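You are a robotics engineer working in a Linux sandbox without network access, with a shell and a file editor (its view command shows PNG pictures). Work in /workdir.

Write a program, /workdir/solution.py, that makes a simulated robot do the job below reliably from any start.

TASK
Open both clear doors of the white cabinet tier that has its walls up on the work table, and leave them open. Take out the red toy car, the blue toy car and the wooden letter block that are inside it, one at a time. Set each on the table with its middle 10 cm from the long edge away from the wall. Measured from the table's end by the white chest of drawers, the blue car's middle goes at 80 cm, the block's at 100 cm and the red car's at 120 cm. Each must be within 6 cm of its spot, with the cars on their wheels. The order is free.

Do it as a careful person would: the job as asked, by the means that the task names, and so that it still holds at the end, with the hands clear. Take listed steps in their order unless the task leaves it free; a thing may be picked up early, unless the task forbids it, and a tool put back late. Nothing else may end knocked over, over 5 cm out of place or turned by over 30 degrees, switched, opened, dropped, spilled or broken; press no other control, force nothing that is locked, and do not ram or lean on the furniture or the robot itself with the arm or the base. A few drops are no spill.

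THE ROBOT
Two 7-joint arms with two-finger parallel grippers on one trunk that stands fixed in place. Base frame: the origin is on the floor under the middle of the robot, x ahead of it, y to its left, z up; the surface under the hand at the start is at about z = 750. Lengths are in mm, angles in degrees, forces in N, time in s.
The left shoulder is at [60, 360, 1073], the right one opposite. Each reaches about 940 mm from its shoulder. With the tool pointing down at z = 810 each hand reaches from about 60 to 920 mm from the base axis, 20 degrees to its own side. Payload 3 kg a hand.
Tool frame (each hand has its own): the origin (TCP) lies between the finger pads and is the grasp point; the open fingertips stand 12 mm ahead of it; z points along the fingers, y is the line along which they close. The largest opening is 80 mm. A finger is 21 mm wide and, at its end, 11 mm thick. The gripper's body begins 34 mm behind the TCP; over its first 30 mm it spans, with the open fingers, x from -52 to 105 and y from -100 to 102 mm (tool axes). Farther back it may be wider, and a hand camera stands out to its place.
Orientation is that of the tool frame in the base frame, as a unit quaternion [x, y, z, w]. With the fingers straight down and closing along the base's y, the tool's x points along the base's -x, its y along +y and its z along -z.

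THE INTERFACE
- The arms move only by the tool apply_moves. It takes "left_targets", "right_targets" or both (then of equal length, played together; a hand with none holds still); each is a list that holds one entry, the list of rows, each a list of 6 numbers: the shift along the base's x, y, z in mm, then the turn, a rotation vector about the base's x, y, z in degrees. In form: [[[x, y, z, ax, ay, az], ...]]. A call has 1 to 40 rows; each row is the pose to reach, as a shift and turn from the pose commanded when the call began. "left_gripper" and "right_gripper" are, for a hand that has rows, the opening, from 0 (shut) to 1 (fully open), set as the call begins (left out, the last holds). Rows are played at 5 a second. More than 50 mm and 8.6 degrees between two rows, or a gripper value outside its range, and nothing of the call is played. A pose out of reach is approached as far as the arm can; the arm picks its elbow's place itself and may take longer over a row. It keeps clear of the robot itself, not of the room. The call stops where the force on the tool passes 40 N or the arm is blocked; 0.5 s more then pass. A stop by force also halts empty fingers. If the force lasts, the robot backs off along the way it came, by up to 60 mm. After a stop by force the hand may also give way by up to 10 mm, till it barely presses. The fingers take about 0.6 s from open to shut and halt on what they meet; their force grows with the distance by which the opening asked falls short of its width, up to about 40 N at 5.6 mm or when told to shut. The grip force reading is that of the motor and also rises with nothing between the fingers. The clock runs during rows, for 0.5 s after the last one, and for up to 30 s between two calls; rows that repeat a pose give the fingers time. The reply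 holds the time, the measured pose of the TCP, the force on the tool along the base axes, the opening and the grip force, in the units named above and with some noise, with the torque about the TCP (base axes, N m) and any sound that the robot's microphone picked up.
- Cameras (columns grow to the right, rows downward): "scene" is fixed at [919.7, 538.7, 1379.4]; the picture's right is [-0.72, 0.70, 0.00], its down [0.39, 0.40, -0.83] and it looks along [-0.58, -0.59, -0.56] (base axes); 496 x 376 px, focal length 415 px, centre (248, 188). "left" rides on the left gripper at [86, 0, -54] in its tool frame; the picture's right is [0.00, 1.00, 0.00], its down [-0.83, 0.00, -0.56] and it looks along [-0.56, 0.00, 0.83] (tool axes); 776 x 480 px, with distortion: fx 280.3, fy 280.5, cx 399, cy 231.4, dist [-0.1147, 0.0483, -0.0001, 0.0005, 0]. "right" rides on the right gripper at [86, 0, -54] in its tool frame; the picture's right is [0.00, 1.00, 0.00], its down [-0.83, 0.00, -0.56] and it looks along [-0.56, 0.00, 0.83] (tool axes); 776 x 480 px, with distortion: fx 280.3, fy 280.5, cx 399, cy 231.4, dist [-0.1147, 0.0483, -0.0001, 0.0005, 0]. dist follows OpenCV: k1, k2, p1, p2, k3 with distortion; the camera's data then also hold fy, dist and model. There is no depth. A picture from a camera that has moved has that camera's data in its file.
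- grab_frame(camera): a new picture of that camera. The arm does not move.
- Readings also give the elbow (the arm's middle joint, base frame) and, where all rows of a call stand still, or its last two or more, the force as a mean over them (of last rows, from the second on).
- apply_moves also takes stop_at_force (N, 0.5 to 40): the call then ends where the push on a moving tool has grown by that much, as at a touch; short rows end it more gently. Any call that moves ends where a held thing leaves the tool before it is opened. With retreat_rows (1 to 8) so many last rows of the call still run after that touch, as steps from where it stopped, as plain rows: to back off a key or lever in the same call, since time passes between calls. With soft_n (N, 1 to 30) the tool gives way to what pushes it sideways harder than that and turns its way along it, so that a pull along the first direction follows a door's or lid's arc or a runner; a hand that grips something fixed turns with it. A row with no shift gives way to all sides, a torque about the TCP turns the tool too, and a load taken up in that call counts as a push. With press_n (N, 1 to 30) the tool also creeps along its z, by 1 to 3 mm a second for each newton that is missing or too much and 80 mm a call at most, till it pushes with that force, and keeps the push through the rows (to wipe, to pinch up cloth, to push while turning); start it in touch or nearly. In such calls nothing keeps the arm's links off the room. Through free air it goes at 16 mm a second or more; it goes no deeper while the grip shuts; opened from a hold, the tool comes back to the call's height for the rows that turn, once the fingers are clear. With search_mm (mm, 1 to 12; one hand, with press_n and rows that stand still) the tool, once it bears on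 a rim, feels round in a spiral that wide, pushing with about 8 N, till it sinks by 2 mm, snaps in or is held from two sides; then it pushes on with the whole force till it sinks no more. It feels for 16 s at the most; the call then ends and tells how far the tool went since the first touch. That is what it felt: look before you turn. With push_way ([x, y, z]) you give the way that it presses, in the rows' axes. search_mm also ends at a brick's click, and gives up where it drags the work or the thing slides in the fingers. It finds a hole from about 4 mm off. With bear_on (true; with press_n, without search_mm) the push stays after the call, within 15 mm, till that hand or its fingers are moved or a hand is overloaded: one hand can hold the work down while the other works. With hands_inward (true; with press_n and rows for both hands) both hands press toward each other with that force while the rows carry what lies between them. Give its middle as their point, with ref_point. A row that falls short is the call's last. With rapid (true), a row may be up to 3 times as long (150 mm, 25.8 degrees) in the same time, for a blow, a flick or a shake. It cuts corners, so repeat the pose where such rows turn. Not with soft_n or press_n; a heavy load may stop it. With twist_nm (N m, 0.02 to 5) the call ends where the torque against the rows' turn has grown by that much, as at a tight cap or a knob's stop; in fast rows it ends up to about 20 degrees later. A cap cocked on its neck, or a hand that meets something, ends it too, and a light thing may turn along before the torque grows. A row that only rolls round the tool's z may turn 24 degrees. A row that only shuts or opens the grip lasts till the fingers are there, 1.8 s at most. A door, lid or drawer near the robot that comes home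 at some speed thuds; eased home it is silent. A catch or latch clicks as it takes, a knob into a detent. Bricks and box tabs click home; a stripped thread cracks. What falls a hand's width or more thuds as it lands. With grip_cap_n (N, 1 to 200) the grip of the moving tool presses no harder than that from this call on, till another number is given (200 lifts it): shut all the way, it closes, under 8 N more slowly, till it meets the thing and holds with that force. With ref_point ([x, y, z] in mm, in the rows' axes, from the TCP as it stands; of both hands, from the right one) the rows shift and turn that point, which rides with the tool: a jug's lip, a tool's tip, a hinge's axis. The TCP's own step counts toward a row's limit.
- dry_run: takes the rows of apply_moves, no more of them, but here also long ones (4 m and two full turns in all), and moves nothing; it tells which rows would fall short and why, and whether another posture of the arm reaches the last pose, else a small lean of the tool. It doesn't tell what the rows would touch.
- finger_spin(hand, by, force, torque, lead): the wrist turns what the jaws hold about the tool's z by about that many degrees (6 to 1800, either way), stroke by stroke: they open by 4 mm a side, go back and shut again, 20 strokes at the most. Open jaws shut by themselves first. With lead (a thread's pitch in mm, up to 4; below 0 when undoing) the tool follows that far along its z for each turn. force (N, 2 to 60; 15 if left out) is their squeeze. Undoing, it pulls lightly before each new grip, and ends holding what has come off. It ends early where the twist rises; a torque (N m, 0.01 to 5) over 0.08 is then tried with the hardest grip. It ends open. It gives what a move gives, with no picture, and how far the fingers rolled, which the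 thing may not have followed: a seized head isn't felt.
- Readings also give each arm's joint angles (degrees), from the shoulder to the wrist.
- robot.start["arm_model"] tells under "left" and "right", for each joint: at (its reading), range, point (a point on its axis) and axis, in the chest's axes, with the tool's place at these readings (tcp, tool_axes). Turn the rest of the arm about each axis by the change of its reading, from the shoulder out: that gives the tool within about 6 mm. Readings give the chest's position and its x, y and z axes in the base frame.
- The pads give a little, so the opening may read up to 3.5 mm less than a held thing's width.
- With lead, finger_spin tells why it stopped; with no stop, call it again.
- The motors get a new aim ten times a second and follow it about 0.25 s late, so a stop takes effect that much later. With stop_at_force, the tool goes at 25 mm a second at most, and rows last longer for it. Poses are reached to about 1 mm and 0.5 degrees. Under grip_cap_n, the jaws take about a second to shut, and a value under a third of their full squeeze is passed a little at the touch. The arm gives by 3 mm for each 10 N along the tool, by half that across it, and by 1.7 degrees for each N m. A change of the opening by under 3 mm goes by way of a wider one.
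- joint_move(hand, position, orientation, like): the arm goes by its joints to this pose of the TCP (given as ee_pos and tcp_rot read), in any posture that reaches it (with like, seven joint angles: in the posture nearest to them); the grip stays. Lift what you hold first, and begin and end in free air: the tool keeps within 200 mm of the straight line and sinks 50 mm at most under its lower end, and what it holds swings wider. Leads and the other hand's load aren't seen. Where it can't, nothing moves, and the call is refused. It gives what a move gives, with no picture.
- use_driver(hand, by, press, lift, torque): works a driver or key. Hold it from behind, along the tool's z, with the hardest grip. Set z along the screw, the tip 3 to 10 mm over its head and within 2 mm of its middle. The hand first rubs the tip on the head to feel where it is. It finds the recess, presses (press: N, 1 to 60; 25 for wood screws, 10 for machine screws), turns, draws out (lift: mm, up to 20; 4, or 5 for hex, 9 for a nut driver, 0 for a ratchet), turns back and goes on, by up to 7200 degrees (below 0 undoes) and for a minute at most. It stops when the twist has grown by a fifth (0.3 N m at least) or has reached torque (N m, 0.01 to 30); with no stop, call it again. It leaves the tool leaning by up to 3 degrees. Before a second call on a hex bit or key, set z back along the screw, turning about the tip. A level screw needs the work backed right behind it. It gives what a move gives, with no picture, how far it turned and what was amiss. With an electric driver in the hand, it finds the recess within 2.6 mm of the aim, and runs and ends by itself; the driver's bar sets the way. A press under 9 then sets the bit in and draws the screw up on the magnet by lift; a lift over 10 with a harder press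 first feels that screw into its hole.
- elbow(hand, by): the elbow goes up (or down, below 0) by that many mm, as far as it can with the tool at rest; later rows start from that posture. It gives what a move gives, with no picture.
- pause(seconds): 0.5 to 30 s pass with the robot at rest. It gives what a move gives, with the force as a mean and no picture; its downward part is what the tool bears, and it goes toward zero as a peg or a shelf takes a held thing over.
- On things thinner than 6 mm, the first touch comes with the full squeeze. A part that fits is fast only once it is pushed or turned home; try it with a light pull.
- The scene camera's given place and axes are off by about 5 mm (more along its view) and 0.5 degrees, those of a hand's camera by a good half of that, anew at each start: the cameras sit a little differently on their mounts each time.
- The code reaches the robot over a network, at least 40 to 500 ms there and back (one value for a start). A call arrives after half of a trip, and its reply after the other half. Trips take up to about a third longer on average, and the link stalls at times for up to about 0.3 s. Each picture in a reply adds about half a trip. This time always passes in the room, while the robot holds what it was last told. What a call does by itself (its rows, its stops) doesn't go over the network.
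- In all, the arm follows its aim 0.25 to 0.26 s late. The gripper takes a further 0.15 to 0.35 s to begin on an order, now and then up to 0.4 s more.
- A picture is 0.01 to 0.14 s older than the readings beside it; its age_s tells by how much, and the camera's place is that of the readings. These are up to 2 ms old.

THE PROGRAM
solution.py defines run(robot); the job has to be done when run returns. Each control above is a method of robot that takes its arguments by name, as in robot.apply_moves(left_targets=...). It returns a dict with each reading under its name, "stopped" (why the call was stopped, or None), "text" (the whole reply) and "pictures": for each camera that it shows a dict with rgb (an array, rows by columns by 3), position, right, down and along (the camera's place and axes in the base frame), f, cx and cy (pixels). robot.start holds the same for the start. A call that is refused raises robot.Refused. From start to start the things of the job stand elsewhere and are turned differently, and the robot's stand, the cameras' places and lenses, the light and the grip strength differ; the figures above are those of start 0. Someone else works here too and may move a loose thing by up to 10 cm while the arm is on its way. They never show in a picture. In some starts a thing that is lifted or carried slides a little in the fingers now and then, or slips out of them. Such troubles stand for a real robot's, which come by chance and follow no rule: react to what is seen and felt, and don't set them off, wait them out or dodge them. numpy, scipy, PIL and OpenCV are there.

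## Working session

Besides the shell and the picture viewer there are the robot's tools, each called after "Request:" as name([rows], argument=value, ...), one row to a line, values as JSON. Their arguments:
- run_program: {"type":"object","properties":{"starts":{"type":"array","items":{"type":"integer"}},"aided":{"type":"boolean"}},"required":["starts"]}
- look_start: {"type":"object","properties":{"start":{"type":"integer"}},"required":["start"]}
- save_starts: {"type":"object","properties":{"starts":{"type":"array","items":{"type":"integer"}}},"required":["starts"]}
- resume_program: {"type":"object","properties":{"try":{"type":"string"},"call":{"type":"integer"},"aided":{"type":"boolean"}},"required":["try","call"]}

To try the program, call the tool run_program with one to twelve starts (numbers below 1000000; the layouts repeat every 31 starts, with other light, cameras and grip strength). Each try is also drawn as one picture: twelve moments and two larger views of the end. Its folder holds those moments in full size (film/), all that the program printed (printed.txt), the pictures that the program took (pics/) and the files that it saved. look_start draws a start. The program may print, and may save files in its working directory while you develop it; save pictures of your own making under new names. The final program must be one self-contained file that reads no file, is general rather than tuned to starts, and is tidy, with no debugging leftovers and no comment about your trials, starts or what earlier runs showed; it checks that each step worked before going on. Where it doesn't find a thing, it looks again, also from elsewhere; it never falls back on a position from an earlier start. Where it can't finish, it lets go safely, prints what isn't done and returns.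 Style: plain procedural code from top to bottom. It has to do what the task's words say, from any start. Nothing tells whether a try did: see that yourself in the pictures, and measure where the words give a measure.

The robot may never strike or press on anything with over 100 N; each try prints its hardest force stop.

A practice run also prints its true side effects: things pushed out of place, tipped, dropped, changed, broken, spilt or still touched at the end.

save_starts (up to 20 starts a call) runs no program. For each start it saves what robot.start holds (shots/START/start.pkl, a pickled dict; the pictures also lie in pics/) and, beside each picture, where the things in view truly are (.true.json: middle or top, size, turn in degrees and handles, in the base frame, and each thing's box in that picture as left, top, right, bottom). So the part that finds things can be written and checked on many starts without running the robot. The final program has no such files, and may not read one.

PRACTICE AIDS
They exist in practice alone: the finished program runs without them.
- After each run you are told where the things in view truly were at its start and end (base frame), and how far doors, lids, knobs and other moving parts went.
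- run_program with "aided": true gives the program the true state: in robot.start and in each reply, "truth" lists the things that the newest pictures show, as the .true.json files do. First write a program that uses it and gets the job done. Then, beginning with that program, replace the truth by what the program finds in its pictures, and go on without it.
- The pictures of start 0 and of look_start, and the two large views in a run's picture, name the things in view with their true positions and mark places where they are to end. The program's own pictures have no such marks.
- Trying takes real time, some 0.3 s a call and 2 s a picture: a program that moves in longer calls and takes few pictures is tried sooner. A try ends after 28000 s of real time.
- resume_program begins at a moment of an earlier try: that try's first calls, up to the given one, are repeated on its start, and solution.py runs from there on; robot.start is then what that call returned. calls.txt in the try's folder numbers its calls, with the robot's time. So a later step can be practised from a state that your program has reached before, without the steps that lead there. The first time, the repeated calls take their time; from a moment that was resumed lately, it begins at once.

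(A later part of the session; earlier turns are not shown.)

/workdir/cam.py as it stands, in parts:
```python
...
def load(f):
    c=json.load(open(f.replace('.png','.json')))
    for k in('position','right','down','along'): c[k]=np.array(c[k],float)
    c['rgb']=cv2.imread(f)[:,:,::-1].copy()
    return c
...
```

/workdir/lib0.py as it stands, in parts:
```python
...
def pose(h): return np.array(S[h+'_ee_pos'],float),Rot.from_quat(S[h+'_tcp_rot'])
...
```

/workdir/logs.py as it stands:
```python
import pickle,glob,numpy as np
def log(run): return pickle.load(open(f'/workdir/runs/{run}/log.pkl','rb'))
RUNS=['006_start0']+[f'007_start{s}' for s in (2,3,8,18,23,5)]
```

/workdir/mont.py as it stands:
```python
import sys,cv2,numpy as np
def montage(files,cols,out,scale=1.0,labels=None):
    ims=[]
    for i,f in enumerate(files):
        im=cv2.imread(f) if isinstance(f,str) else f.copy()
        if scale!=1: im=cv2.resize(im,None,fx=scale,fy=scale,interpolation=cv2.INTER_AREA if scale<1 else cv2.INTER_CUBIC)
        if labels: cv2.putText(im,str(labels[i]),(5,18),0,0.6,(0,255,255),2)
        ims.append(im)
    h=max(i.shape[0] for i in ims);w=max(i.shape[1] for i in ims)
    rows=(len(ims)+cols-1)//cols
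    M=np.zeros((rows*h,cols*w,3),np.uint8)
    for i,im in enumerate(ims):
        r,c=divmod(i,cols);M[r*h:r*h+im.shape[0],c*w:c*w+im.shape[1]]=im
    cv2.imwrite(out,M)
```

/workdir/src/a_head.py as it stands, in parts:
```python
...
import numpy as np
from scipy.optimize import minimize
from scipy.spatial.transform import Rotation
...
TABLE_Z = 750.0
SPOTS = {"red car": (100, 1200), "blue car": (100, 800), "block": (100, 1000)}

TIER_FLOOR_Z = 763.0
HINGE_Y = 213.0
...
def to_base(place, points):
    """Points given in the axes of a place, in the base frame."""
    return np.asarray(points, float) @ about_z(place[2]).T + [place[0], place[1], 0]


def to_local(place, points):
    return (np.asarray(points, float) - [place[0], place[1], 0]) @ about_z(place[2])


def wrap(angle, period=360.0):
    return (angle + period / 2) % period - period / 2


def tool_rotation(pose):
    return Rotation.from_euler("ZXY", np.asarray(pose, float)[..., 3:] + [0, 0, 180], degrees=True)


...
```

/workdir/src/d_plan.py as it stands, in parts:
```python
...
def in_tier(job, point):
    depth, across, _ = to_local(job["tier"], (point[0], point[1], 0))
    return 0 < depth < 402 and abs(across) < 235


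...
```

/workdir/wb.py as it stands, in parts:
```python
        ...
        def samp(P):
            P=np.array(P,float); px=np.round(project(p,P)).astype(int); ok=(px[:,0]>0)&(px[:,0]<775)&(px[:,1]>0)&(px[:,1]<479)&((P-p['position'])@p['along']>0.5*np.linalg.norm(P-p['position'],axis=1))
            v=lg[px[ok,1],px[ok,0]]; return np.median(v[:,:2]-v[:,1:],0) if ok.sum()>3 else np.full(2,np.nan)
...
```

View /workdir/view/a.png

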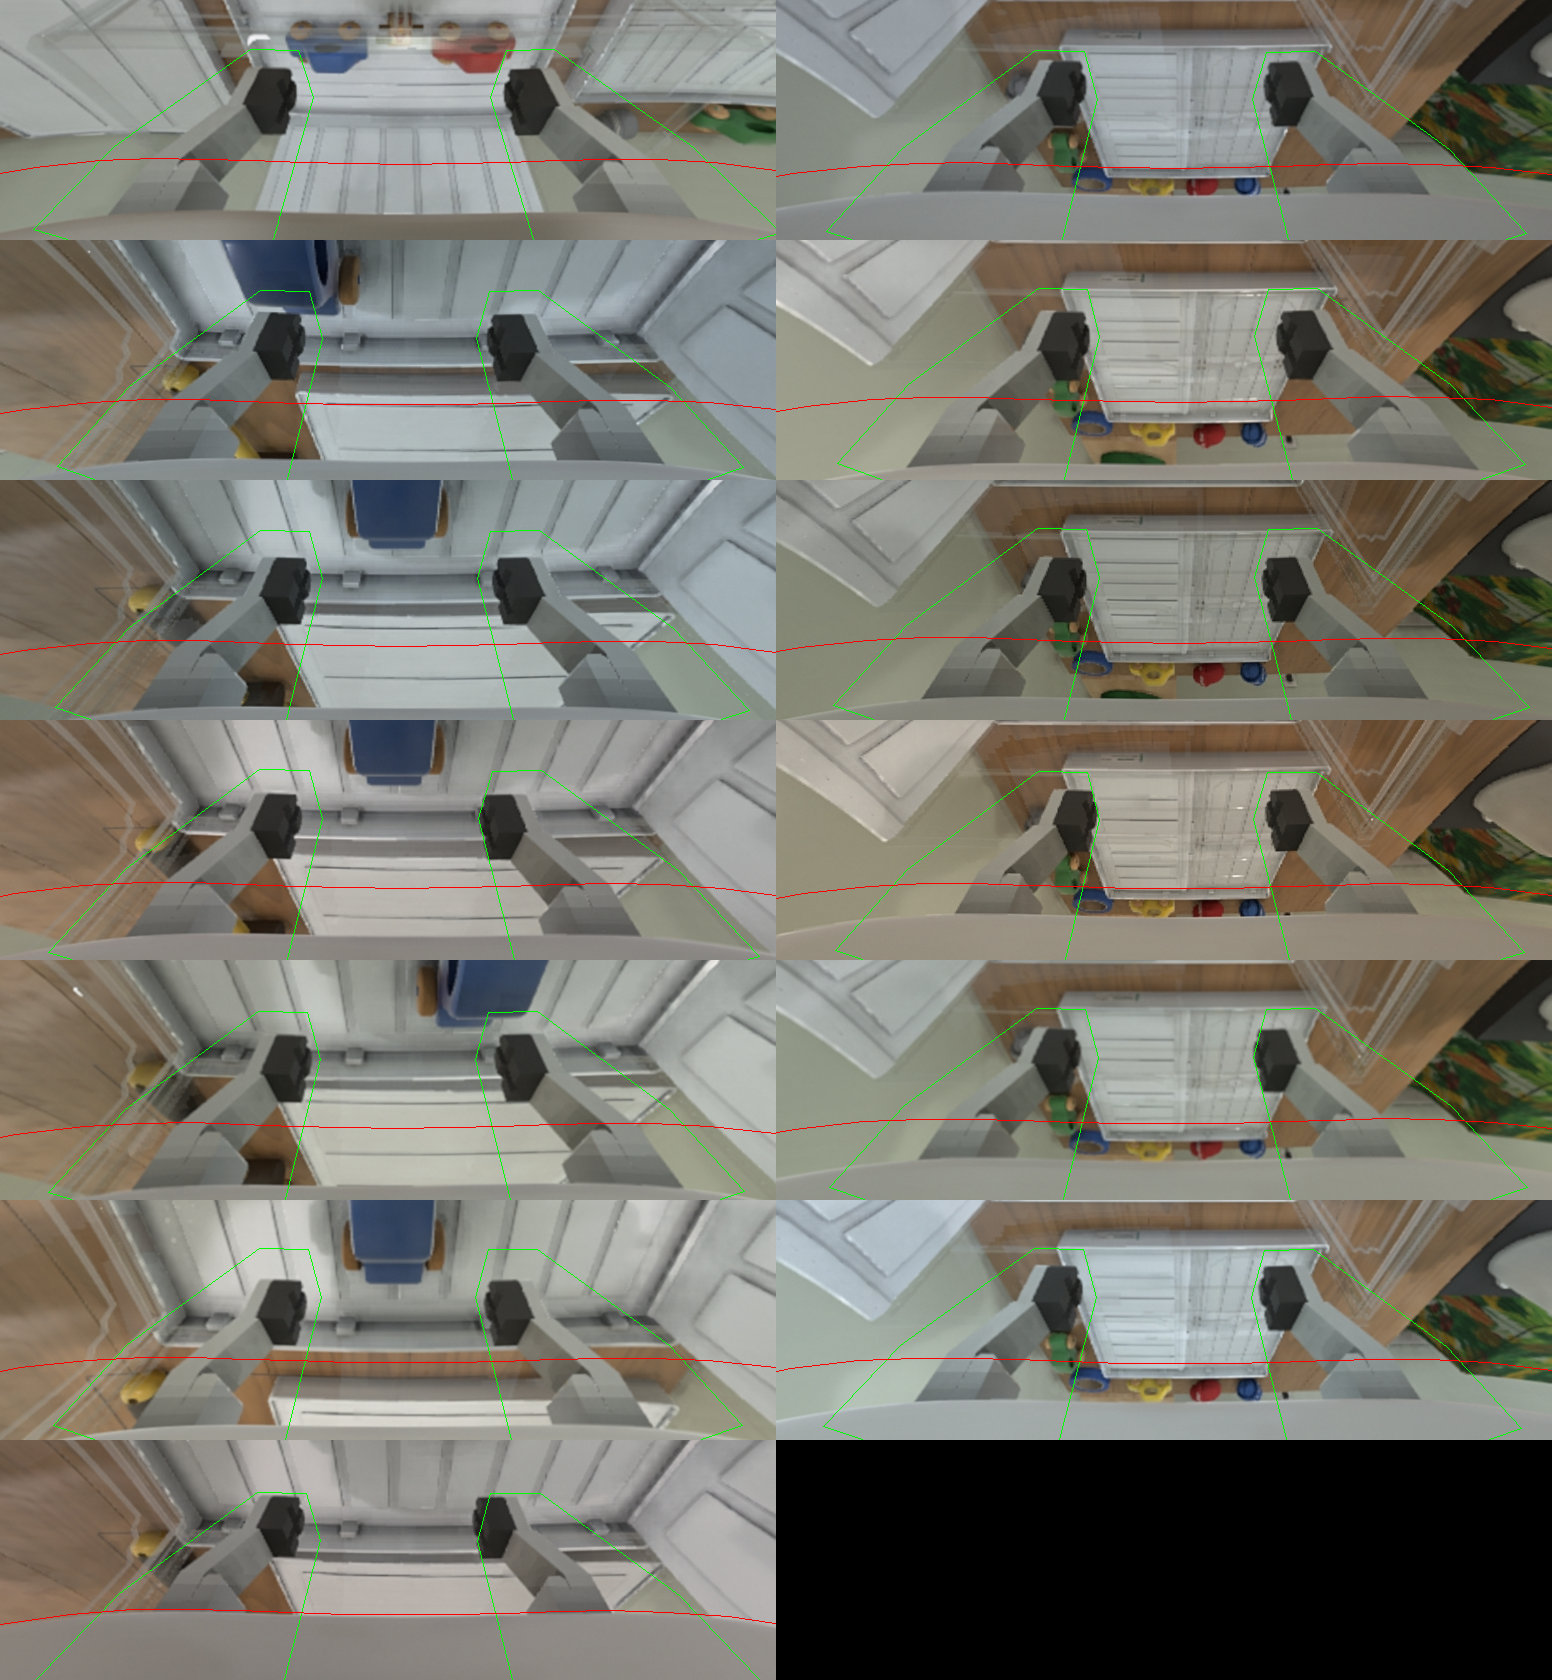

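```bash
cd /workdir && python - <<'E'
import pickle
import numpy as np
S=set()
for s in range(40):
    d=pickle.load(open(f'shots/{s}/start.pkl','rb'))
    for h in('left','right'):
        p=d['pictures'][h]; S.add((round(p['f']),round(p['cx']),round(p['cy']),tuple(p['dist']),p['rgb'].shape,type(p['position']).__name__))
print(S)
E
cat > src/e_see.py <<'E'
# ---------------------------------------------------------------- seeing

def ramp(values, low, high):
    return np.clip((values - low) / (high - low), 0, 1)


def project(picture, points):
    axes = np.array([picture["right"], picture["down"], picture["along"]])
    rays = (np.asarray(points, float) - picture["position"]) @ axes.T
    flat = rays[..., :2] / np.maximum(rays[..., 2:], 1)
    square = np.minimum(flat[..., :1] ** 2 + flat[..., 1:] ** 2, 6)
    k1, k2, _, _, k3 = picture["dist"]
    flat *= 1 + square * (k1 + square * (k2 + square * k3))
    return np.clip(flat * [picture["f"], picture["fy"]] + [picture["cx"], picture["cy"]], -3000, 3000)


def sample(picture, shade, points):
    """A map's values where the picture shows these points; NaN where it doesn't."""
    pixels = project(picture, points)
    return map_coordinates(picture[shade], [pixels[..., 1], pixels[..., 0]], order=1, cval=np.nan)


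def fill_hull(canvas, pixels, value):
    cv2.fillConvexPoly(canvas, cv2.convexHull(np.round(pixels * 16).astype(np.int32)), value, shift=4)


def add_maps(picture, pose, opening):
    """Adds a map for each material to a hand's picture. The fingers serve as the grey and are blanked."""
    turn = tool_rotation(pose)
    hidden = np.zeros(picture["rgb"].shape[:2], np.uint8)
    hidden[int(project(picture, pose[:3] + turn.apply((30, 0, -30)))[1]):] = 1
    grey = []
    for side in (1, -1):
        finger = [(x, side * (opening / 2 + out), z) for x in (-13, 13)
                  for out, z in ((-3, 14), (15, 14), (36, -20), (36, -34), (-3, -34))]
        fill_hull(hidden, project(picture, pose[:3] + turn.apply(finger)), 1)
        grey += [(10, side * (opening / 2 + out), z) for out in (10, 13, 16) for z in (-22, -19, -16)]
    logs = np.log(cv2.GaussianBlur(picture["rgb"].astype(np.float32), (0, 0), 0.8) + 8)
    columns, rows = project(picture, pose[:3] + turn.apply(grey)).astype(int).T
    tints = logs[..., :2] - logs[..., 1:]
    tints -= np.clip(np.median(tints[rows, columns], axis=0), -0.12, 0.12)
    tints[hidden > 0] = np.nan
    red_green, green_blue = tints[..., 0], tints[..., 1]
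    picture["brown"] = ramp(red_green + green_blue, 0.05, 0.55)
    picture["white"] = 1 - ramp(np.abs(red_green) + np.abs(green_blue), 0.05, 0.4)
    picture["red car"] = ramp(red_green - green_blue, 0.12, 0.36) * ramp(red_green, 0.1, 0.3)
    picture["blue car"] = ramp(-red_green - green_blue, 0.18, 0.42)
    picture["wood"] = ramp(red_green + green_blue, 0.06, 0.3) * ramp(green_blue - red_green, 0.45, 0.3)
    picture["pale"] = logs[..., 1] - 2 * ramp(picture["wood"], 0.5, 0.2)


def edge_steps(picture, shade, places, edges, gap):
    """For each place and edge: by how much the shade is higher just inside the edge than just outside.
    Edges run anticlockwise as (start, end, foot, top); one that faces the camera shows at its foot."""
    cos, sin = np.cos(np.radians(places[:, 2:])), np.sin(np.radians(places[:, 2:]))
    steps = []
    for start, end, foot, top in edges:
        run = np.subtract(end, start)
        outward = np.array([run[1], -run[0]]) / np.hypot(*run)
        line = start + np.linspace(0, 1, 5 + int(np.hypot(*run) / 25))[:, None] * run
        x, y = np.vstack([line - gap * outward, line + gap * outward]).T
        points = np.stack([places[:, :1] + cos * x - sin * y, places[:, 1:2] + sin * x + cos * y, 0 * cos * x], axis=2)
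        facing = np.sum((picture["position"] - points[:, 0]) * (points[:, len(line)] - points[:, 0]), axis=1) > 0
        points[..., 2] = np.where(facing, foot, top)[:, None]
        inner, outer = np.split(sample(picture, shade, points), 2, axis=1)
        step = np.clip(inner - outer, -0.5, 0.5)
        steps.append(np.nansum(step, axis=1) / np.maximum(np.isfinite(step).sum(axis=1), 0.6 * len(line)))
    return np.array(steps).T


def fit_outline(picture, shade, edges, near, reach, step, allowed=None):
    """The place, within reach of near, at which the edges show best, and how well (1 at most)."""
    place, reach, step = np.array(near, float), np.array(reach, float), np.array(step, float)
    while True:
        grid = np.stack(np.meshgrid(*[np.arange(-r, r + s / 2, s) for r, s in zip(reach, step)]), -1).reshape(-1, 3) + place
        if allowed is not None:
            grid = grid[allowed(grid)]
        if len(grid) == 0:
            return place, 0.0
        steps = edge_steps(picture, shade, grid, edges, max(step[0], 2.5))
        scores = steps.mean(axis=1) + steps.min(axis=1)
        place = grid[scores.argmax()]
        if step[0] < 0.8:
            return place, scores.max()
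        reach, step = 1.5 * step, step / 2


def see_table(picture):
    """The table's corner by the chest of drawers, or None."""
    edges = [((0, 450), (0, 15), TABLE_Z, TABLE_Z), ((15, 0), (230, 0), TABLE_Z, TABLE_Z)]
    place, score = fit_outline(picture, "brown", edges, (220, -1000, 0), (160, 240, 12), (16, 16, 3))
    return place, score


def see_tier(picture, near, reach):
    """The place of the tier's white tray, or None."""
    edges = [((-9, 220), (-9, -220), TABLE_Z, 788), ((10, -243), (130, -243), TABLE_Z, 788),
             ((130, 243), (10, 243), TABLE_Z, 788)]
    place, score = fit_outline(picture, "white", edges, near, (reach, reach, 15), (10, 10, 2.5))
    return place, score
E
sed -i 's/^from scipy.optimize import minimize/from scipy.ndimage import map_coordinates\nfrom scipy.optimize import minimize/' src/a_head.py
cat > dev.py <<'E'
import numpy as np,cv2,time
exec(''.join(open(f'/workdir/src/{n}.py').read() for n in 'a_head b_arm c_move d_plan e_see'.split()))
from logs import *
from mont import montage
np.set_printoptions(precision=1,suppress=True,linewidth=200)
def prep(p):
    h=p['cam']; s=p['state']
    yaw,roll,pitch=Rotation.from_quat(s[h+'_tcp_rot']).as_euler('ZXY',degrees=True)
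    add_maps(p,np.array([*s[h+'_ee_pos'],yaw,roll,wrap(pitch-180)]),s[h+'_width'])
def tr(L,name):
    return [t for p in L for t in (p['truth'] or []) if t['name']==name][0]
E
cat > t1.py <<'E'
from dev import *
for r in RUNS:
    L=log(r); top=tr(L,'work table front strip')['top']; fr=tr(L,'base tier door frame')['centre']
    for i,p in enumerate(L):
        prep(p); t=time.time()
        if p['tag']=='table':
            pl,sc=see_table(p); print(r,'table',pl-[top[0]-125,top[1]-1000,0],round(sc,2),round(time.time()-t,2))
        elif p['tag'] in('tier','tier2','ajar','survey','hover','open','end'):
            pl,sc=see_tier(p,(600,0,0),200); print(r,i,p['tag'],pl-[fr[0],fr[1],0],round(sc,2),round(time.time()-t,2))
E
python t1.py
```

```text
{(280, 399, 231, (np.float64(-0.1147), np.float64(0.0483), np.float64(-0.0001), np.float64(0.0005), np.float64(0.0)), (480, 776, 3), 'ndarray')}
006_start0 table [ 1.   7.5 -0.1] 0.76 0.2
006_start0 1 tier [-6.5  0.6  0. ] 0.72 0.75
006_start0 2 tier2 [-1.5 -0.6  0. ] 0.93 0.66
006_start0 3 ajar [-1.5 -3.1 -0.2] 0.28 0.58
006_start0 4 open [-6.5  2.5 -0.5] 0.84 0.61
006_start0 5 ajar [ 0.4  2.5 -0.5] 0.28 0.7
006_start0 6 open [-2.1  0.6  0.3] 0.97 0.72
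006_start0 22 end [-4.6  1.2 -0.3] 0.2 0.69
007_start2 table [-2.   4.5 -0.3] 0.75 0.17
007_start2 1 tier [-7.5  1.2  0.2] 0.84 0.6
007_start2 2 hover [ 5.  -7.5  0. ] 0.28 0.5
007_start2 5 hover [ 3.1  0.  -0.3] 0.28 0.53
007_start2 7 hover [ 3.1 -0.6 -0.3] 0.27 0.52
007_start2 10 hover [7.5 6.2 0. ] 0.3 0.53
007_start2 13 survey [-5.   0.6 -0.2] 0.83 0.62
007_start3 table [1.5 1.5 0.2] 0.75 0.15
007_start3 1 tier [-3.4  1.2  0.5] 0.49 0.56
007_start3 2 hover [ 1.6 -1.2 -0.2] 0.27 0.54
007_start3 5 hover [ 4.1 -0.6  0.2] 0.27 0.53
007_start3 8 hover [7.2 1.9 0. ] 0.21 0.48
007_start3 11 survey [-1.5  0.6  0.2] 0.58 0.47
007_start8 table [-2.5  4.   0. ] 0.75 0.14
007_start8 1 tier [ 2.2 -0.6  0.2] 0.82 0.52
007_start8 2 hover [ 5.4  3.1 -0.5] 0.29 0.88
007_start8 5 hover [ 0.4 -0.6  0.2] 0.28 0.57
007_start8 8 hover [ 1.6 -1.2 -0.3] 0.28 0.57
007_start8 11 survey [ 1.6 -5.  -0.2] 0.85 0.6
007_start18 table [-1.  8.  0.] 0.67 0.15
007_start18 1 tier [2.2 2.8 0.9] 0.38 0.55
007_start18 2 hover [ 7.2 -0.4  0.3] 0.3 0.53
007_start18 5 hover [ 3.5  3.4 -0.3] 0.26 0.51
007_start18 7 hover [2.9 1.5 0. ] 0.26 0.52
007_start18 8 hover [191.6  -1.    0.3] 0.24 0.56
007_start18 11 survey [-1.5 -2.2  0.3] 0.45 0.67
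007_start23 table [-1.5  0.5 -0.2] 0.72 0.16
007_start23 1 tier [ 0.4 -4.8 -0.2] 0.71 0.59
007_start23 2 hover [ 9.8  2.8 -1.1] 0.28 0.54
007_start23 5 hover [ 2.9 -1.6 -0.3] 0.29 0.56
007_start23 8 hover [ 2.9 -1.  -0.8] 0.28 0.57
007_start23 11 survey [ 2.2 -5.4  0. ] 0.8 0.75
007_start5 table [ 3.  15.5  0.2] 0.77 0.15
007_start5 1 tier [-7.8 -1.8 -0.3] 0.45 0.62
007_start5 2 hover [ 7.2 -3.  -0.8] 0.27 0.58
007_start5 5 hover [ 7.2  8.9 -0.6] 0.28 0.53
007_start5 7 hover [ 14.8 -14.9  -0.3] 0.26 0.6
007_start5 8 hover [189.1  -4.2  -0.3] 0.33 0.51
007_start5 11 survey [-6.5 -3.6  0.3] 0.51 0.62
```

```bash
cd /workdir && cat >> src/e_see.py <<'E'


def floor_at(job, point):
    return TIER_FLOOR_Z if in_tier(job, point) else TABLE_Z


def in_work_area(job, points):
    """Which points lie in the tier or on the table before it."""
    depth, across, _ = to_local(job["tier"], points).T
    on_table = to_local(job["table"], points)[..., 0] > 0
    return on_table & ((depth < 0) & (np.abs(across) < 650) | (depth < 400) & (np.abs(across) < 330))


def car_parts(roll):
    """The car's convex parts (body, cabin, left and right wheels) and windows as points over its middle."""
    around = np.linspace(0, 2 * np.pi, 12, endpoint=False)
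    circle = np.c_[np.cos(around), np.sin(around)]
    sections = [(CAR_BODY, (-19, 19)), (CAR_CABIN, (-19, 19))]
    sections += [(16.5 * circle + (axle, 16.5), (20.5 * side, 31 * side)) for side in (1, -1) for axle in (-37.5, 37.5)]
    sections += [((20, 10.5) * circle + (-8, 46), (19 * side,)) for side in (1, -1)]
    turn = Rotation.from_euler("x", roll, degrees=True)
    parts = [turn.apply([(along, across, up - 31) for along, up in outline for across in faces]) for outline, faces in sections]
    return [part - (0, 0, np.vstack(parts)[:, 2].min()) for part in parts]


def draw_car(picture, parts, place, floor, corner, shape):
    """The car as the picture would show it, in a window of it: 1 is paint, 2 a wheel, 3 the car's window."""
    points = to_base(place, np.vstack(parts)) + (0, 0, floor)
    outlines = np.split(project(picture, points) - corner, np.cumsum([len(part) for part in parts[:-1]]))
    left, right = points[-24], points[-12]
    seen_from = (picture["position"] - (left + right) / 2) @ (left - right) / 38
    order = ([(4, 2), (5, 2), (0, 1), (1, 1), (6, 3), (2, 2), (3, 2)] if seen_from > 19 else
             [(2, 2), (3, 2), (0, 1), (1, 1), (7, 3), (4, 2), (5, 2)] if seen_from < -19 else
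             [(2, 2), (3, 2), (4, 2), (5, 2), (0, 1), (1, 1)])
    canvas = np.zeros(shape, np.uint8)
    for part, value in order:
        fill_hull(canvas, outlines[part], value)
    return canvas


def car_patch(job, picture, name):
    """The middle of the largest patch of the car's paint in the work area, or None."""
    x, y = np.meshgrid(np.arange(100, 1150, 4.0), np.arange(-800, 800, 4.0))
    points = np.stack([x, y, np.full_like(x, 792)], axis=2)
    painted = (sample(picture, name, points) > 0.5) & in_work_area(job, points)
    painted = cv2.morphologyEx(painted.astype(np.uint8), cv2.MORPH_OPEN, np.ones((3, 3)))
    count, labels, stats, _ = cv2.connectedComponentsWithStats(cv2.dilate(painted, np.ones((5, 5))))
    if count == 1 or stats[1:, 4].max() < 200:
        return None
    return points[(labels == 1 + stats[1:, 4].argmax()) & (painted > 0)].mean(axis=0)


def see_car(job, picture, name):
    """For each way the car can lie, the place at which it matches the picture best and how well."""
    middle = car_patch(job, picture, name)
    if middle is None:
        return None
    floor = floor_at(job, middle)
    box = project(picture, middle + list(itertools.product((-85, 85), (-85, 85), (-35, 30))))
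    low, high = np.clip([box.min(axis=0), box.max(axis=0)], 0, picture[name].shape[::-1]).astype(int)
    paint, wood = (picture[shade][low[1]:high[1], low[0]:high[0]] for shade in (name, "wood"))
    wheel = (2 * wood - 1) * (1 - paint) * (floor > TABLE_Z) - paint / 2
    gains = np.nan_to_num([0 * paint, 2 * paint - 1, wheel, paint / 2]) / np.nansum(paint)

    def misfit(place, parts):
        canvas = draw_car(picture, parts, place, floor, low, paint.shape)
        return -sum(cv2.mean(gains[value], cv2.compare(canvas, value, cv2.CMP_EQ))[0] * np.count_nonzero(canvas == value) for value in (1, 2, 3))

    fits = {}
    for roll in CAR_ROLLS:
        parts = car_parts(roll)
        yaw = min(range(0, 360, 15), key=lambda yaw: misfit((*middle[:2], yaw), parts))
        starts = [np.array([*middle[:2], yaw + flip]) for flip in (0, 180)]
        best = min((minimize(misfit, start, (parts,), "Nelder-Mead",
                             options={"initial_simplex": start + np.vstack([np.zeros(3), 10 * np.eye(3)]), "xatol": 0.7, "fatol": 0.01})
                    for start in starts), key=lambda result: result.fun)
        fits[roll] = {"place": best.x, "roll": roll, "floor": floor, "match": -best.fun}
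    return fits
E
python - <<'E'
import re
p='/workdir/src/a_head.py'; s=open(p).read()
s=s.replace('''TIER_FLOOR_Z = 763.0''','''# The car's side view as (forward, up), and the rolls about its length at which it can rest.
CAR_BODY = [(-62, 10), (-62, 33), (-49, 37), (31, 38), (54, 33), (61, 26), (62.5, 10)]
CAR_CABIN = [(-49, 37), (-33, 60), (-28, 62), (12, 62), (17, 60), (31, 38)]
CAR_ROLLS = (0, 111, -111, 180)

TIER_FLOOR_Z = 763.0''')
open(p,'w').write(s)
E
cat > t2.py <<'E'
from dev import *
ims=[];lab=[]
for r in RUNS:
    L=log(r); top=tr(L,'work table front strip')['top']; fr=tr(L,'base tier door frame')['centre']
    job={'tier':np.array([fr[0],fr[1],0.]),'table':np.array([top[0]-125,top[1]-1000,0.])}
    for i,p in enumerate(L):
        if p['tag'][:3] in('tab','at_','hel','aja'): continue
        prep(p)
        for n in('red car','blue car'):
            t=time.time(); f=see_car(job,p,n)
            if f is None: continue
            b=max(f.values(),key=lambda x:x['match'])
            T=[t for t in p['truth'] if t['name']=='toy car']
            T=min(T,key=lambda t:np.linalg.norm(b['place'][:2]-t['centre'][:2])) if T else dict(centre=[0,0],yaw=0,tilt=-1)
            e=b['place']-[*T['centre'][:2],T['yaw']]; e[2]=wrap(e[2])
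            print(r[9:],i,p['tag'],n[:3],'err',e,'tilt',T['tilt'],b['roll'],' '.join('%.2f'%f[k]['match'] for k in f),'%.1fs'%(time.time()-t),'' if abs(b['roll'])==T['tilt'] else 'XXXX')
E
python t2.py
```

```text
Traceback (most recent call last):
  File "/workdir/t2.py", line 10, in <module>
    t=time.time(); f=see_car(job,p,n)
                     ~~~~~~~^^^^^^^^^
  File "<string>", line 469, in see_car
  File "<string>", line 459, in car_patch
  File "<string>", line 425, in in_work_area
ValueError: operands could not be broadcast together with shapes (400,263) (263,400) 
```

```bash
cd /workdir && python - <<'E'
p='/workdir/src/e_see.py'; s=open(p).read()
s=s.replace('''depth, across, _ = to_local(job["tier"], points).T
''','''depth, across, _ = np.moveaxis(to_local(job["tier"], points), -1, 0)
''')
open(p,'w').write(s)
E
python t2.py > t2.out; cat t2.out | cut -c1-110
```

```text
0 1 tier red err [-5.6 -1.3  0.4] tilt 0 0 0.66 0.20 0.22 -0.07 0.5s 
0 1 tier blu err [  96.3 -117.7   73.5] tilt 0 0 0.00 0.00 0.00 0.00 0.5s 
0 2 tier2 red err [-2.2  0.3  0.8] tilt 0 0 0.48 0.34 0.35 0.35 0.5s 
0 2 tier2 blu err [ 45.7 -64.7  32.1] tilt 0 111 -0.10 0.07 0.07 -0.10 0.5s XXXX
0 4 open blu err [-8.5  6.2  4.8] tilt 0 0 0.40 -0.03 -0.11 -0.52 0.4s 
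0 6 open red err [-4.4 -3.7 -4.5] tilt 0 0 0.84 0.47 0.50 0.07 0.5s 
0 7 over_red red err [-5.2 -1.  -0.8] tilt 0 0 1.03 0.60 0.59 0.71 0.5s 
0 7 over_red blu err [-4.9  0.1  1.9] tilt 0 0 0.88 0.43 0.40 0.50 0.4s 
0 8 pre_red red err [-0.7 -0.6  0.2] tilt 0 0 1.08 0.20 0.21 0.69 0.7s 
0 8 pre_red blu err [ -1.1  -5.3 179.8] tilt 0 0 1.08 0.38 0.38 0.73 0.4s 
0 11 put_red red err [-0.3  0.5 -0.1] tilt 0 0 0.94 0.21 0.23 0.83 0.5s 
0 11 put_red blu err [-2.8 -1.4 -1.7] tilt 0 0 0.89 0.63 0.63 0.25 0.4s 
0 12 over_blue blu err [-3.5  2.2  1. ] tilt 0 0 0.91 0.48 0.47 0.55 0.4s 
0 13 pre_blue red err [-14.5 -52.9 -33. ] tilt 0 0 0.72 0.57 0.57 -0.27 0.6s 
0 13 pre_blue blu err [-1.2  1.7 -0.2] tilt 0 0 1.03 0.19 0.19 0.62 0.9s 
0 16 put_blue red err [-0.6  3.6  0.8] tilt 0 0 0.95 0.39 0.42 0.93 0.5s 
0 16 put_blue blu err [  -1.     1.6 -179.1] tilt 0 0 0.84 0.24 0.18 0.74 0.6s 
0 21 put_block red err [-1.4 -0.5 -1.4] tilt 0 0 0.88 0.42 0.42 0.78 0.6s 
0 21 put_block blu err [-2.1  1.9  2.8] tilt 0 0 0.73 0.37 0.33 0.61 0.7s 
0 22 end red err [-3.5 -0.7 -0.7] tilt 0 0 0.91 0.29 0.29 0.86 0.5s 
0 22 end blu err [-4.4  0.4  2.6] tilt 0 0 0.76 0.27 0.11 0.68 0.5s 
2 1 tier red err [-13.3  -1.1   0.2] tilt 0 0 0.85 0.58 0.58 0.09 0.4s 
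2 1 tier blu err [-13.5   2.9   2.2] tilt 0 0 0.43 0.04 0.01 -0.32 0.4s 
2 2 hover red err [ -1.4  -2.6 178.9] tilt 0 0 1.08 0.17 0.30 0.84 0.5s 
2 3 above red err [-0.2 -2.   0.2] tilt 0 0 0.99 0.14 0.14 0.47 1.2s 
2 4 dropped red err [-4.3 -3.5 -0.3] tilt 180 180 0.85 0.48 0.51 1.16 0.5s 
2 5 hover blu err [-2.  -1.1 -0.2] tilt 0 0 1.02 0.11 0.10 0.77 0.5s 
2 6 above blu err [-1.9 -3.  -1.6] tilt 0 0 0.89 0.37 0.39 0.47 1.3s 
2 7 hover blu err [-1.2 -0.9 -0.4] tilt 0 0 1.05 0.03 0.13 0.77 0.6s 
2 8 above blu err [-1.2 -2.8 -1. ] tilt 0 0 1.04 0.17 0.18 0.47 1.4s 
2 9 dropped blu err [  -4.6   -1.5 -176.1] tilt 0 0 0.77 0.28 0.15 0.72 0.5s 
2 10 hover red err [7.5 5.3 8.1] tilt 180 0 1.05 0.73 0.69 -0.54 0.7s XXXX
2 10 hover blu err [-6.5 -2.5  6.7] tilt 0 180 -0.13 -0.52 -0.29 -0.05 0.5s XXXX
2 12 dropped blu err [  -0.9    4.9 -175.5] tilt 0 0 0.62 0.60 0.55 0.55 0.5s 
2 13 survey red err [-13.4  -2.3  -3.1] tilt 180 180 0.44 0.14 0.19 1.08 0.3s 
2 13 survey blu err [-2.2  3.  12.7] tilt 0 180 0.84 0.59 0.56 0.85 0.7s XXXX
3 1 tier red err [-0.3  2.8  0.4] tilt 0 0 0.83 0.45 0.46 0.13 0.4s 
3 1 tier blu err [ 0.3 -2.1  2.7] tilt 0 0 0.05 0.00 0.00 -0.96 0.4s 
3 2 hover red err [-1.1 -2.6  0. ] tilt 0 0 1.15 0.29 0.29 0.92 0.5s 
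3 3 above red err [-1.4 -0.3  0.2] tilt 0 0 1.13 0.19 0.18 0.65 1.2s 
3 4 dropped red err [-0.5 -1.4 -0.4] tilt 111 111 0.07 0.73 0.41 0.01 0.5s 
3 5 hover blu err [ 0.3 -1.9  0.2] tilt 0 0 1.03 0.13 0.11 0.77 0.5s 
3 6 above blu err [ 0.4 -3.9  0.1] tilt 0 0 1.02 0.07 0.06 0.48 1.0s 
3 7 dropped blu err [-0.4 -2.3  0.4] tilt 0 0 0.96 0.19 0.17 0.70 0.3s 
3 8 hover blu err [ 2.4  1.1 -0.1] tilt 0 0 0.98 0.05 0.01 0.63 0.3s 
3 9 above blu err [  2.2 -11.7  -1.2] tilt 0 0 0.89 0.36 0.38 0.36 0.5s 
3 10 dropped blu err [ 78.4  53.1 113.1] tilt 0 -111 0.18 0.00 0.26 -0.41 0.7s XXXX
3 11 survey red err [-2.2  2.4  0.8] tilt 111 111 0.21 0.73 0.48 0.16 0.5s 
3 11 survey blu err [1.1 2.  3.5] tilt 0 0 0.60 0.27 0.24 -0.03 0.3s 
8 1 tier red err [ 1.8 -1.1 -0.3] tilt 0 0 0.78 0.42 0.44 0.07 0.3s 
8 1 tier blu err [ 2.8 -0.6  2.6] tilt 0 0 0.28 -0.02 0.00 -0.55 0.3s 
8 2 hover red err [  1.1   5.2 179.7] tilt 0 0 1.12 0.29 0.30 0.88 0.5s 
8 3 above red err [ 1.3  5.7 -0.1] tilt 0 0 1.05 0.16 0.16 0.53 0.8s 
8 4 dropped red err [ 1.3  4.6 -0. ] tilt 0 0 1.06 0.37 0.38 0.87 0.5s 
8 5 hover blu err [-5.  -3.  -0.2] tilt 0 0 0.99 0.06 -0.04 0.70 0.6s 
8 6 above blu err [-3.5 -4.9 -0.1] tilt 0 0 0.98 0.05 0.03 0.43 1.9s 
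8 7 dropped blu err [  -4.3   -2.  -177.6] tilt 180 180 0.76 0.25 0.06 0.79 0.6s 
8 8 hover red err [ -3.3  -0.5 179.8] tilt 0 0 1.13 0.13 0.11 0.91 0.7s 
8 8 hover blu err [-23.9 -14.4   0.8] tilt 180 0 0.59 0.18 0.16 0.54 0.6s XXXX
8 9 above red err [-3.6 -0.6  0.7] tilt 0 0 1.04 0.16 0.13 0.55 2.1s 
8 10 dropped red err [-6.8 -2.8 -1.9] tilt 0 0 0.86 0.61 0.61 0.50 0.7s 
8 10 dropped blu err [ -8.5   0.9 179.3] tilt 180 180 0.73 0.50 0.45 0.84 0.7s 
8 11 survey red err [-4.7 -6.4  1.1] tilt 0 0 0.89 0.63 0.66 0.11 0.5s 
8 11 survey blu err [ -1.2  -1.5 179.9] tilt 180 180 0.55 0.40 0.39 0.75 0.6s 
18 1 tier red err [0.5 1.8 0.2] tilt 0 0 0.61 0.27 0.27 -0.08 0.3s 
18 2 hover red err [  -1.8    4.8 -179.6] tilt 0 0 1.07 0.28 0.29 0.81 0.4s 
18 3 above red err [ -1.9   6.2 179.4] tilt 0 0 0.93 0.14 0.10 0.42 1.0s 
18 4 dropped red err [   0.     3.8 -177.4] tilt 0 0 0.84 0.16 0.17 0.80 0.3s 
18 5 hover blu err [-0.4  0.6  0.2] tilt 0 0 1.01 0.11 0.10 0.76 0.4s 
18 6 above blu err [-7.1 -1.1 -0. ] tilt 0 0 0.97 0.38 0.36 0.52 1.0s 
18 7 hover blu err [-1.1  0.9 -0.2] tilt 0 0 0.92 0.35 0.32 0.57 0.4s 
18 8 hover blu err [-1.3 -1.   2. ] tilt 0 0 0.91 0.47 0.46 0.46 0.3s 
18 10 dropped red err [-1.5  1.   0.4] tilt 0 0 0.87 0.27 0.26 0.84 0.4s 
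18 10 dropped blu err [ 15.4  -6.5 176. ] tilt 0 111 0.62 0.89 0.89 0.60 0.3s XXXX
18 11 survey red err [ -0.9   2.4 179.7] tilt 0 0 0.93 0.13 0.19 0.88 0.4s 
18 11 survey blu err [76.6 -5.9 71.2] tilt 0 111 -0.44 -0.21 -0.48 -0.59 0.3s XXXX
23 1 tier red err [-3.6 -6.1 -2.3] tilt 0 0 0.85 0.62 0.63 0.17 0.3s 
23 1 tier blu err [-2.3 -2.6  3.9] tilt 0 0 0.58 0.25 0.23 -0.09 0.2s 
23 2 hover red err [  4.2   3.6 179.3] tilt 0 0 1.08 0.29 0.30 0.83 0.5s 
23 3 above red err [ 4.1  4.9 -0.3] tilt 0 0 0.97 0.15 0.15 0.46 1.2s 
23 4 dropped red err [  5.9   3.9 179.4] tilt 0 0 0.94 0.18 0.18 0.87 0.5s 
23 5 hover blu err [-2.7 -5.1 -0.4] tilt 0 0 0.97 0.06 -0.04 0.72 0.4s 
23 6 above blu err [-1.4 -5.8 -0.2] tilt 0 0 1.00 0.02 0.03 0.50 1.2s 
23 7 dropped blu err [  -4.2   -6.3 -178.5] tilt 180 0 0.78 0.14 0.11 0.77 0.5s XXXX
23 10 dropped blu err [  -3.7    0.  -178.5] tilt 180 180 0.77 0.35 0.34 0.81 0.5s 
23 11 survey red err [  3.   -2.7 177.6] tilt 0 0 0.86 0.38 0.36 0.81 0.5s 
23 11 survey blu err [  4.1  -0.8 179.7] tilt 180 180 0.70 0.31 0.20 0.73 0.5s 
5 1 tier red err [-9.5 -4.   0.5] tilt 0 0 0.70 0.35 0.35 0.02 0.4s 
5 1 tier blu err [  -4.8   -4.6 -179.3] tilt 0 0 0.16 0.00 0.00 -0.42 0.4s 
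5 2 hover red err [  1.4  -2.2 178.9] tilt 0 0 1.07 0.30 0.31 0.83 0.5s 
5 3 above red err [ 1.   0.8 -0.4] tilt 0 0 0.99 0.15 0.16 0.46 1.1s 
5 4 dropped red err [ 3.1 -3.2 -0.7] tilt 0 0 0.94 0.17 0.20 0.87 0.5s 
5 5 hover blu err [-5.4 -1.1  0.5] tilt 0 0 0.86 0.02 -0.06 0.55 0.6s 
5 6 above blu err [  -9.     6.7 -177.8] tilt 0 0 0.73 0.33 0.37 0.51 1.6s 
5 7 hover red err [ 30.6 -22.6  10.8] tilt 0 180 0.56 0.33 0.31 0.67 0.4s XXXX
5 7 hover blu err [ 1.3  1.1 -0.2] tilt 0 0 0.78 0.25 0.27 0.52 0.4s 
5 8 hover blu err [-4.7 -3.2  1. ] tilt 0 0 0.88 0.49 0.47 0.46 0.4s 
5 9 above blu err [-3.5 -2.2  2.4] tilt 0 0 1.00 0.65 0.64 0.28 0.7s 
5 10 dropped red err [-2.9 -5.1 -0.1] tilt 0 0 0.86 0.23 0.36 0.77 0.6s 
5 10 dropped blu err [  37.   134.9 -141.5] tilt 0 111 -0.32 0.00 0.00 -1.41 0.4s XXXX
5 11 survey red err [-4.2 -6.1 -1. ] tilt 0 0 0.88 0.37 0.22 0.76 0.5s 
5 11 survey blu err [14.2  0.6 93.7] tilt 0 0 -0.91 -1.20 -1.22 -0.96 0.4s 
```

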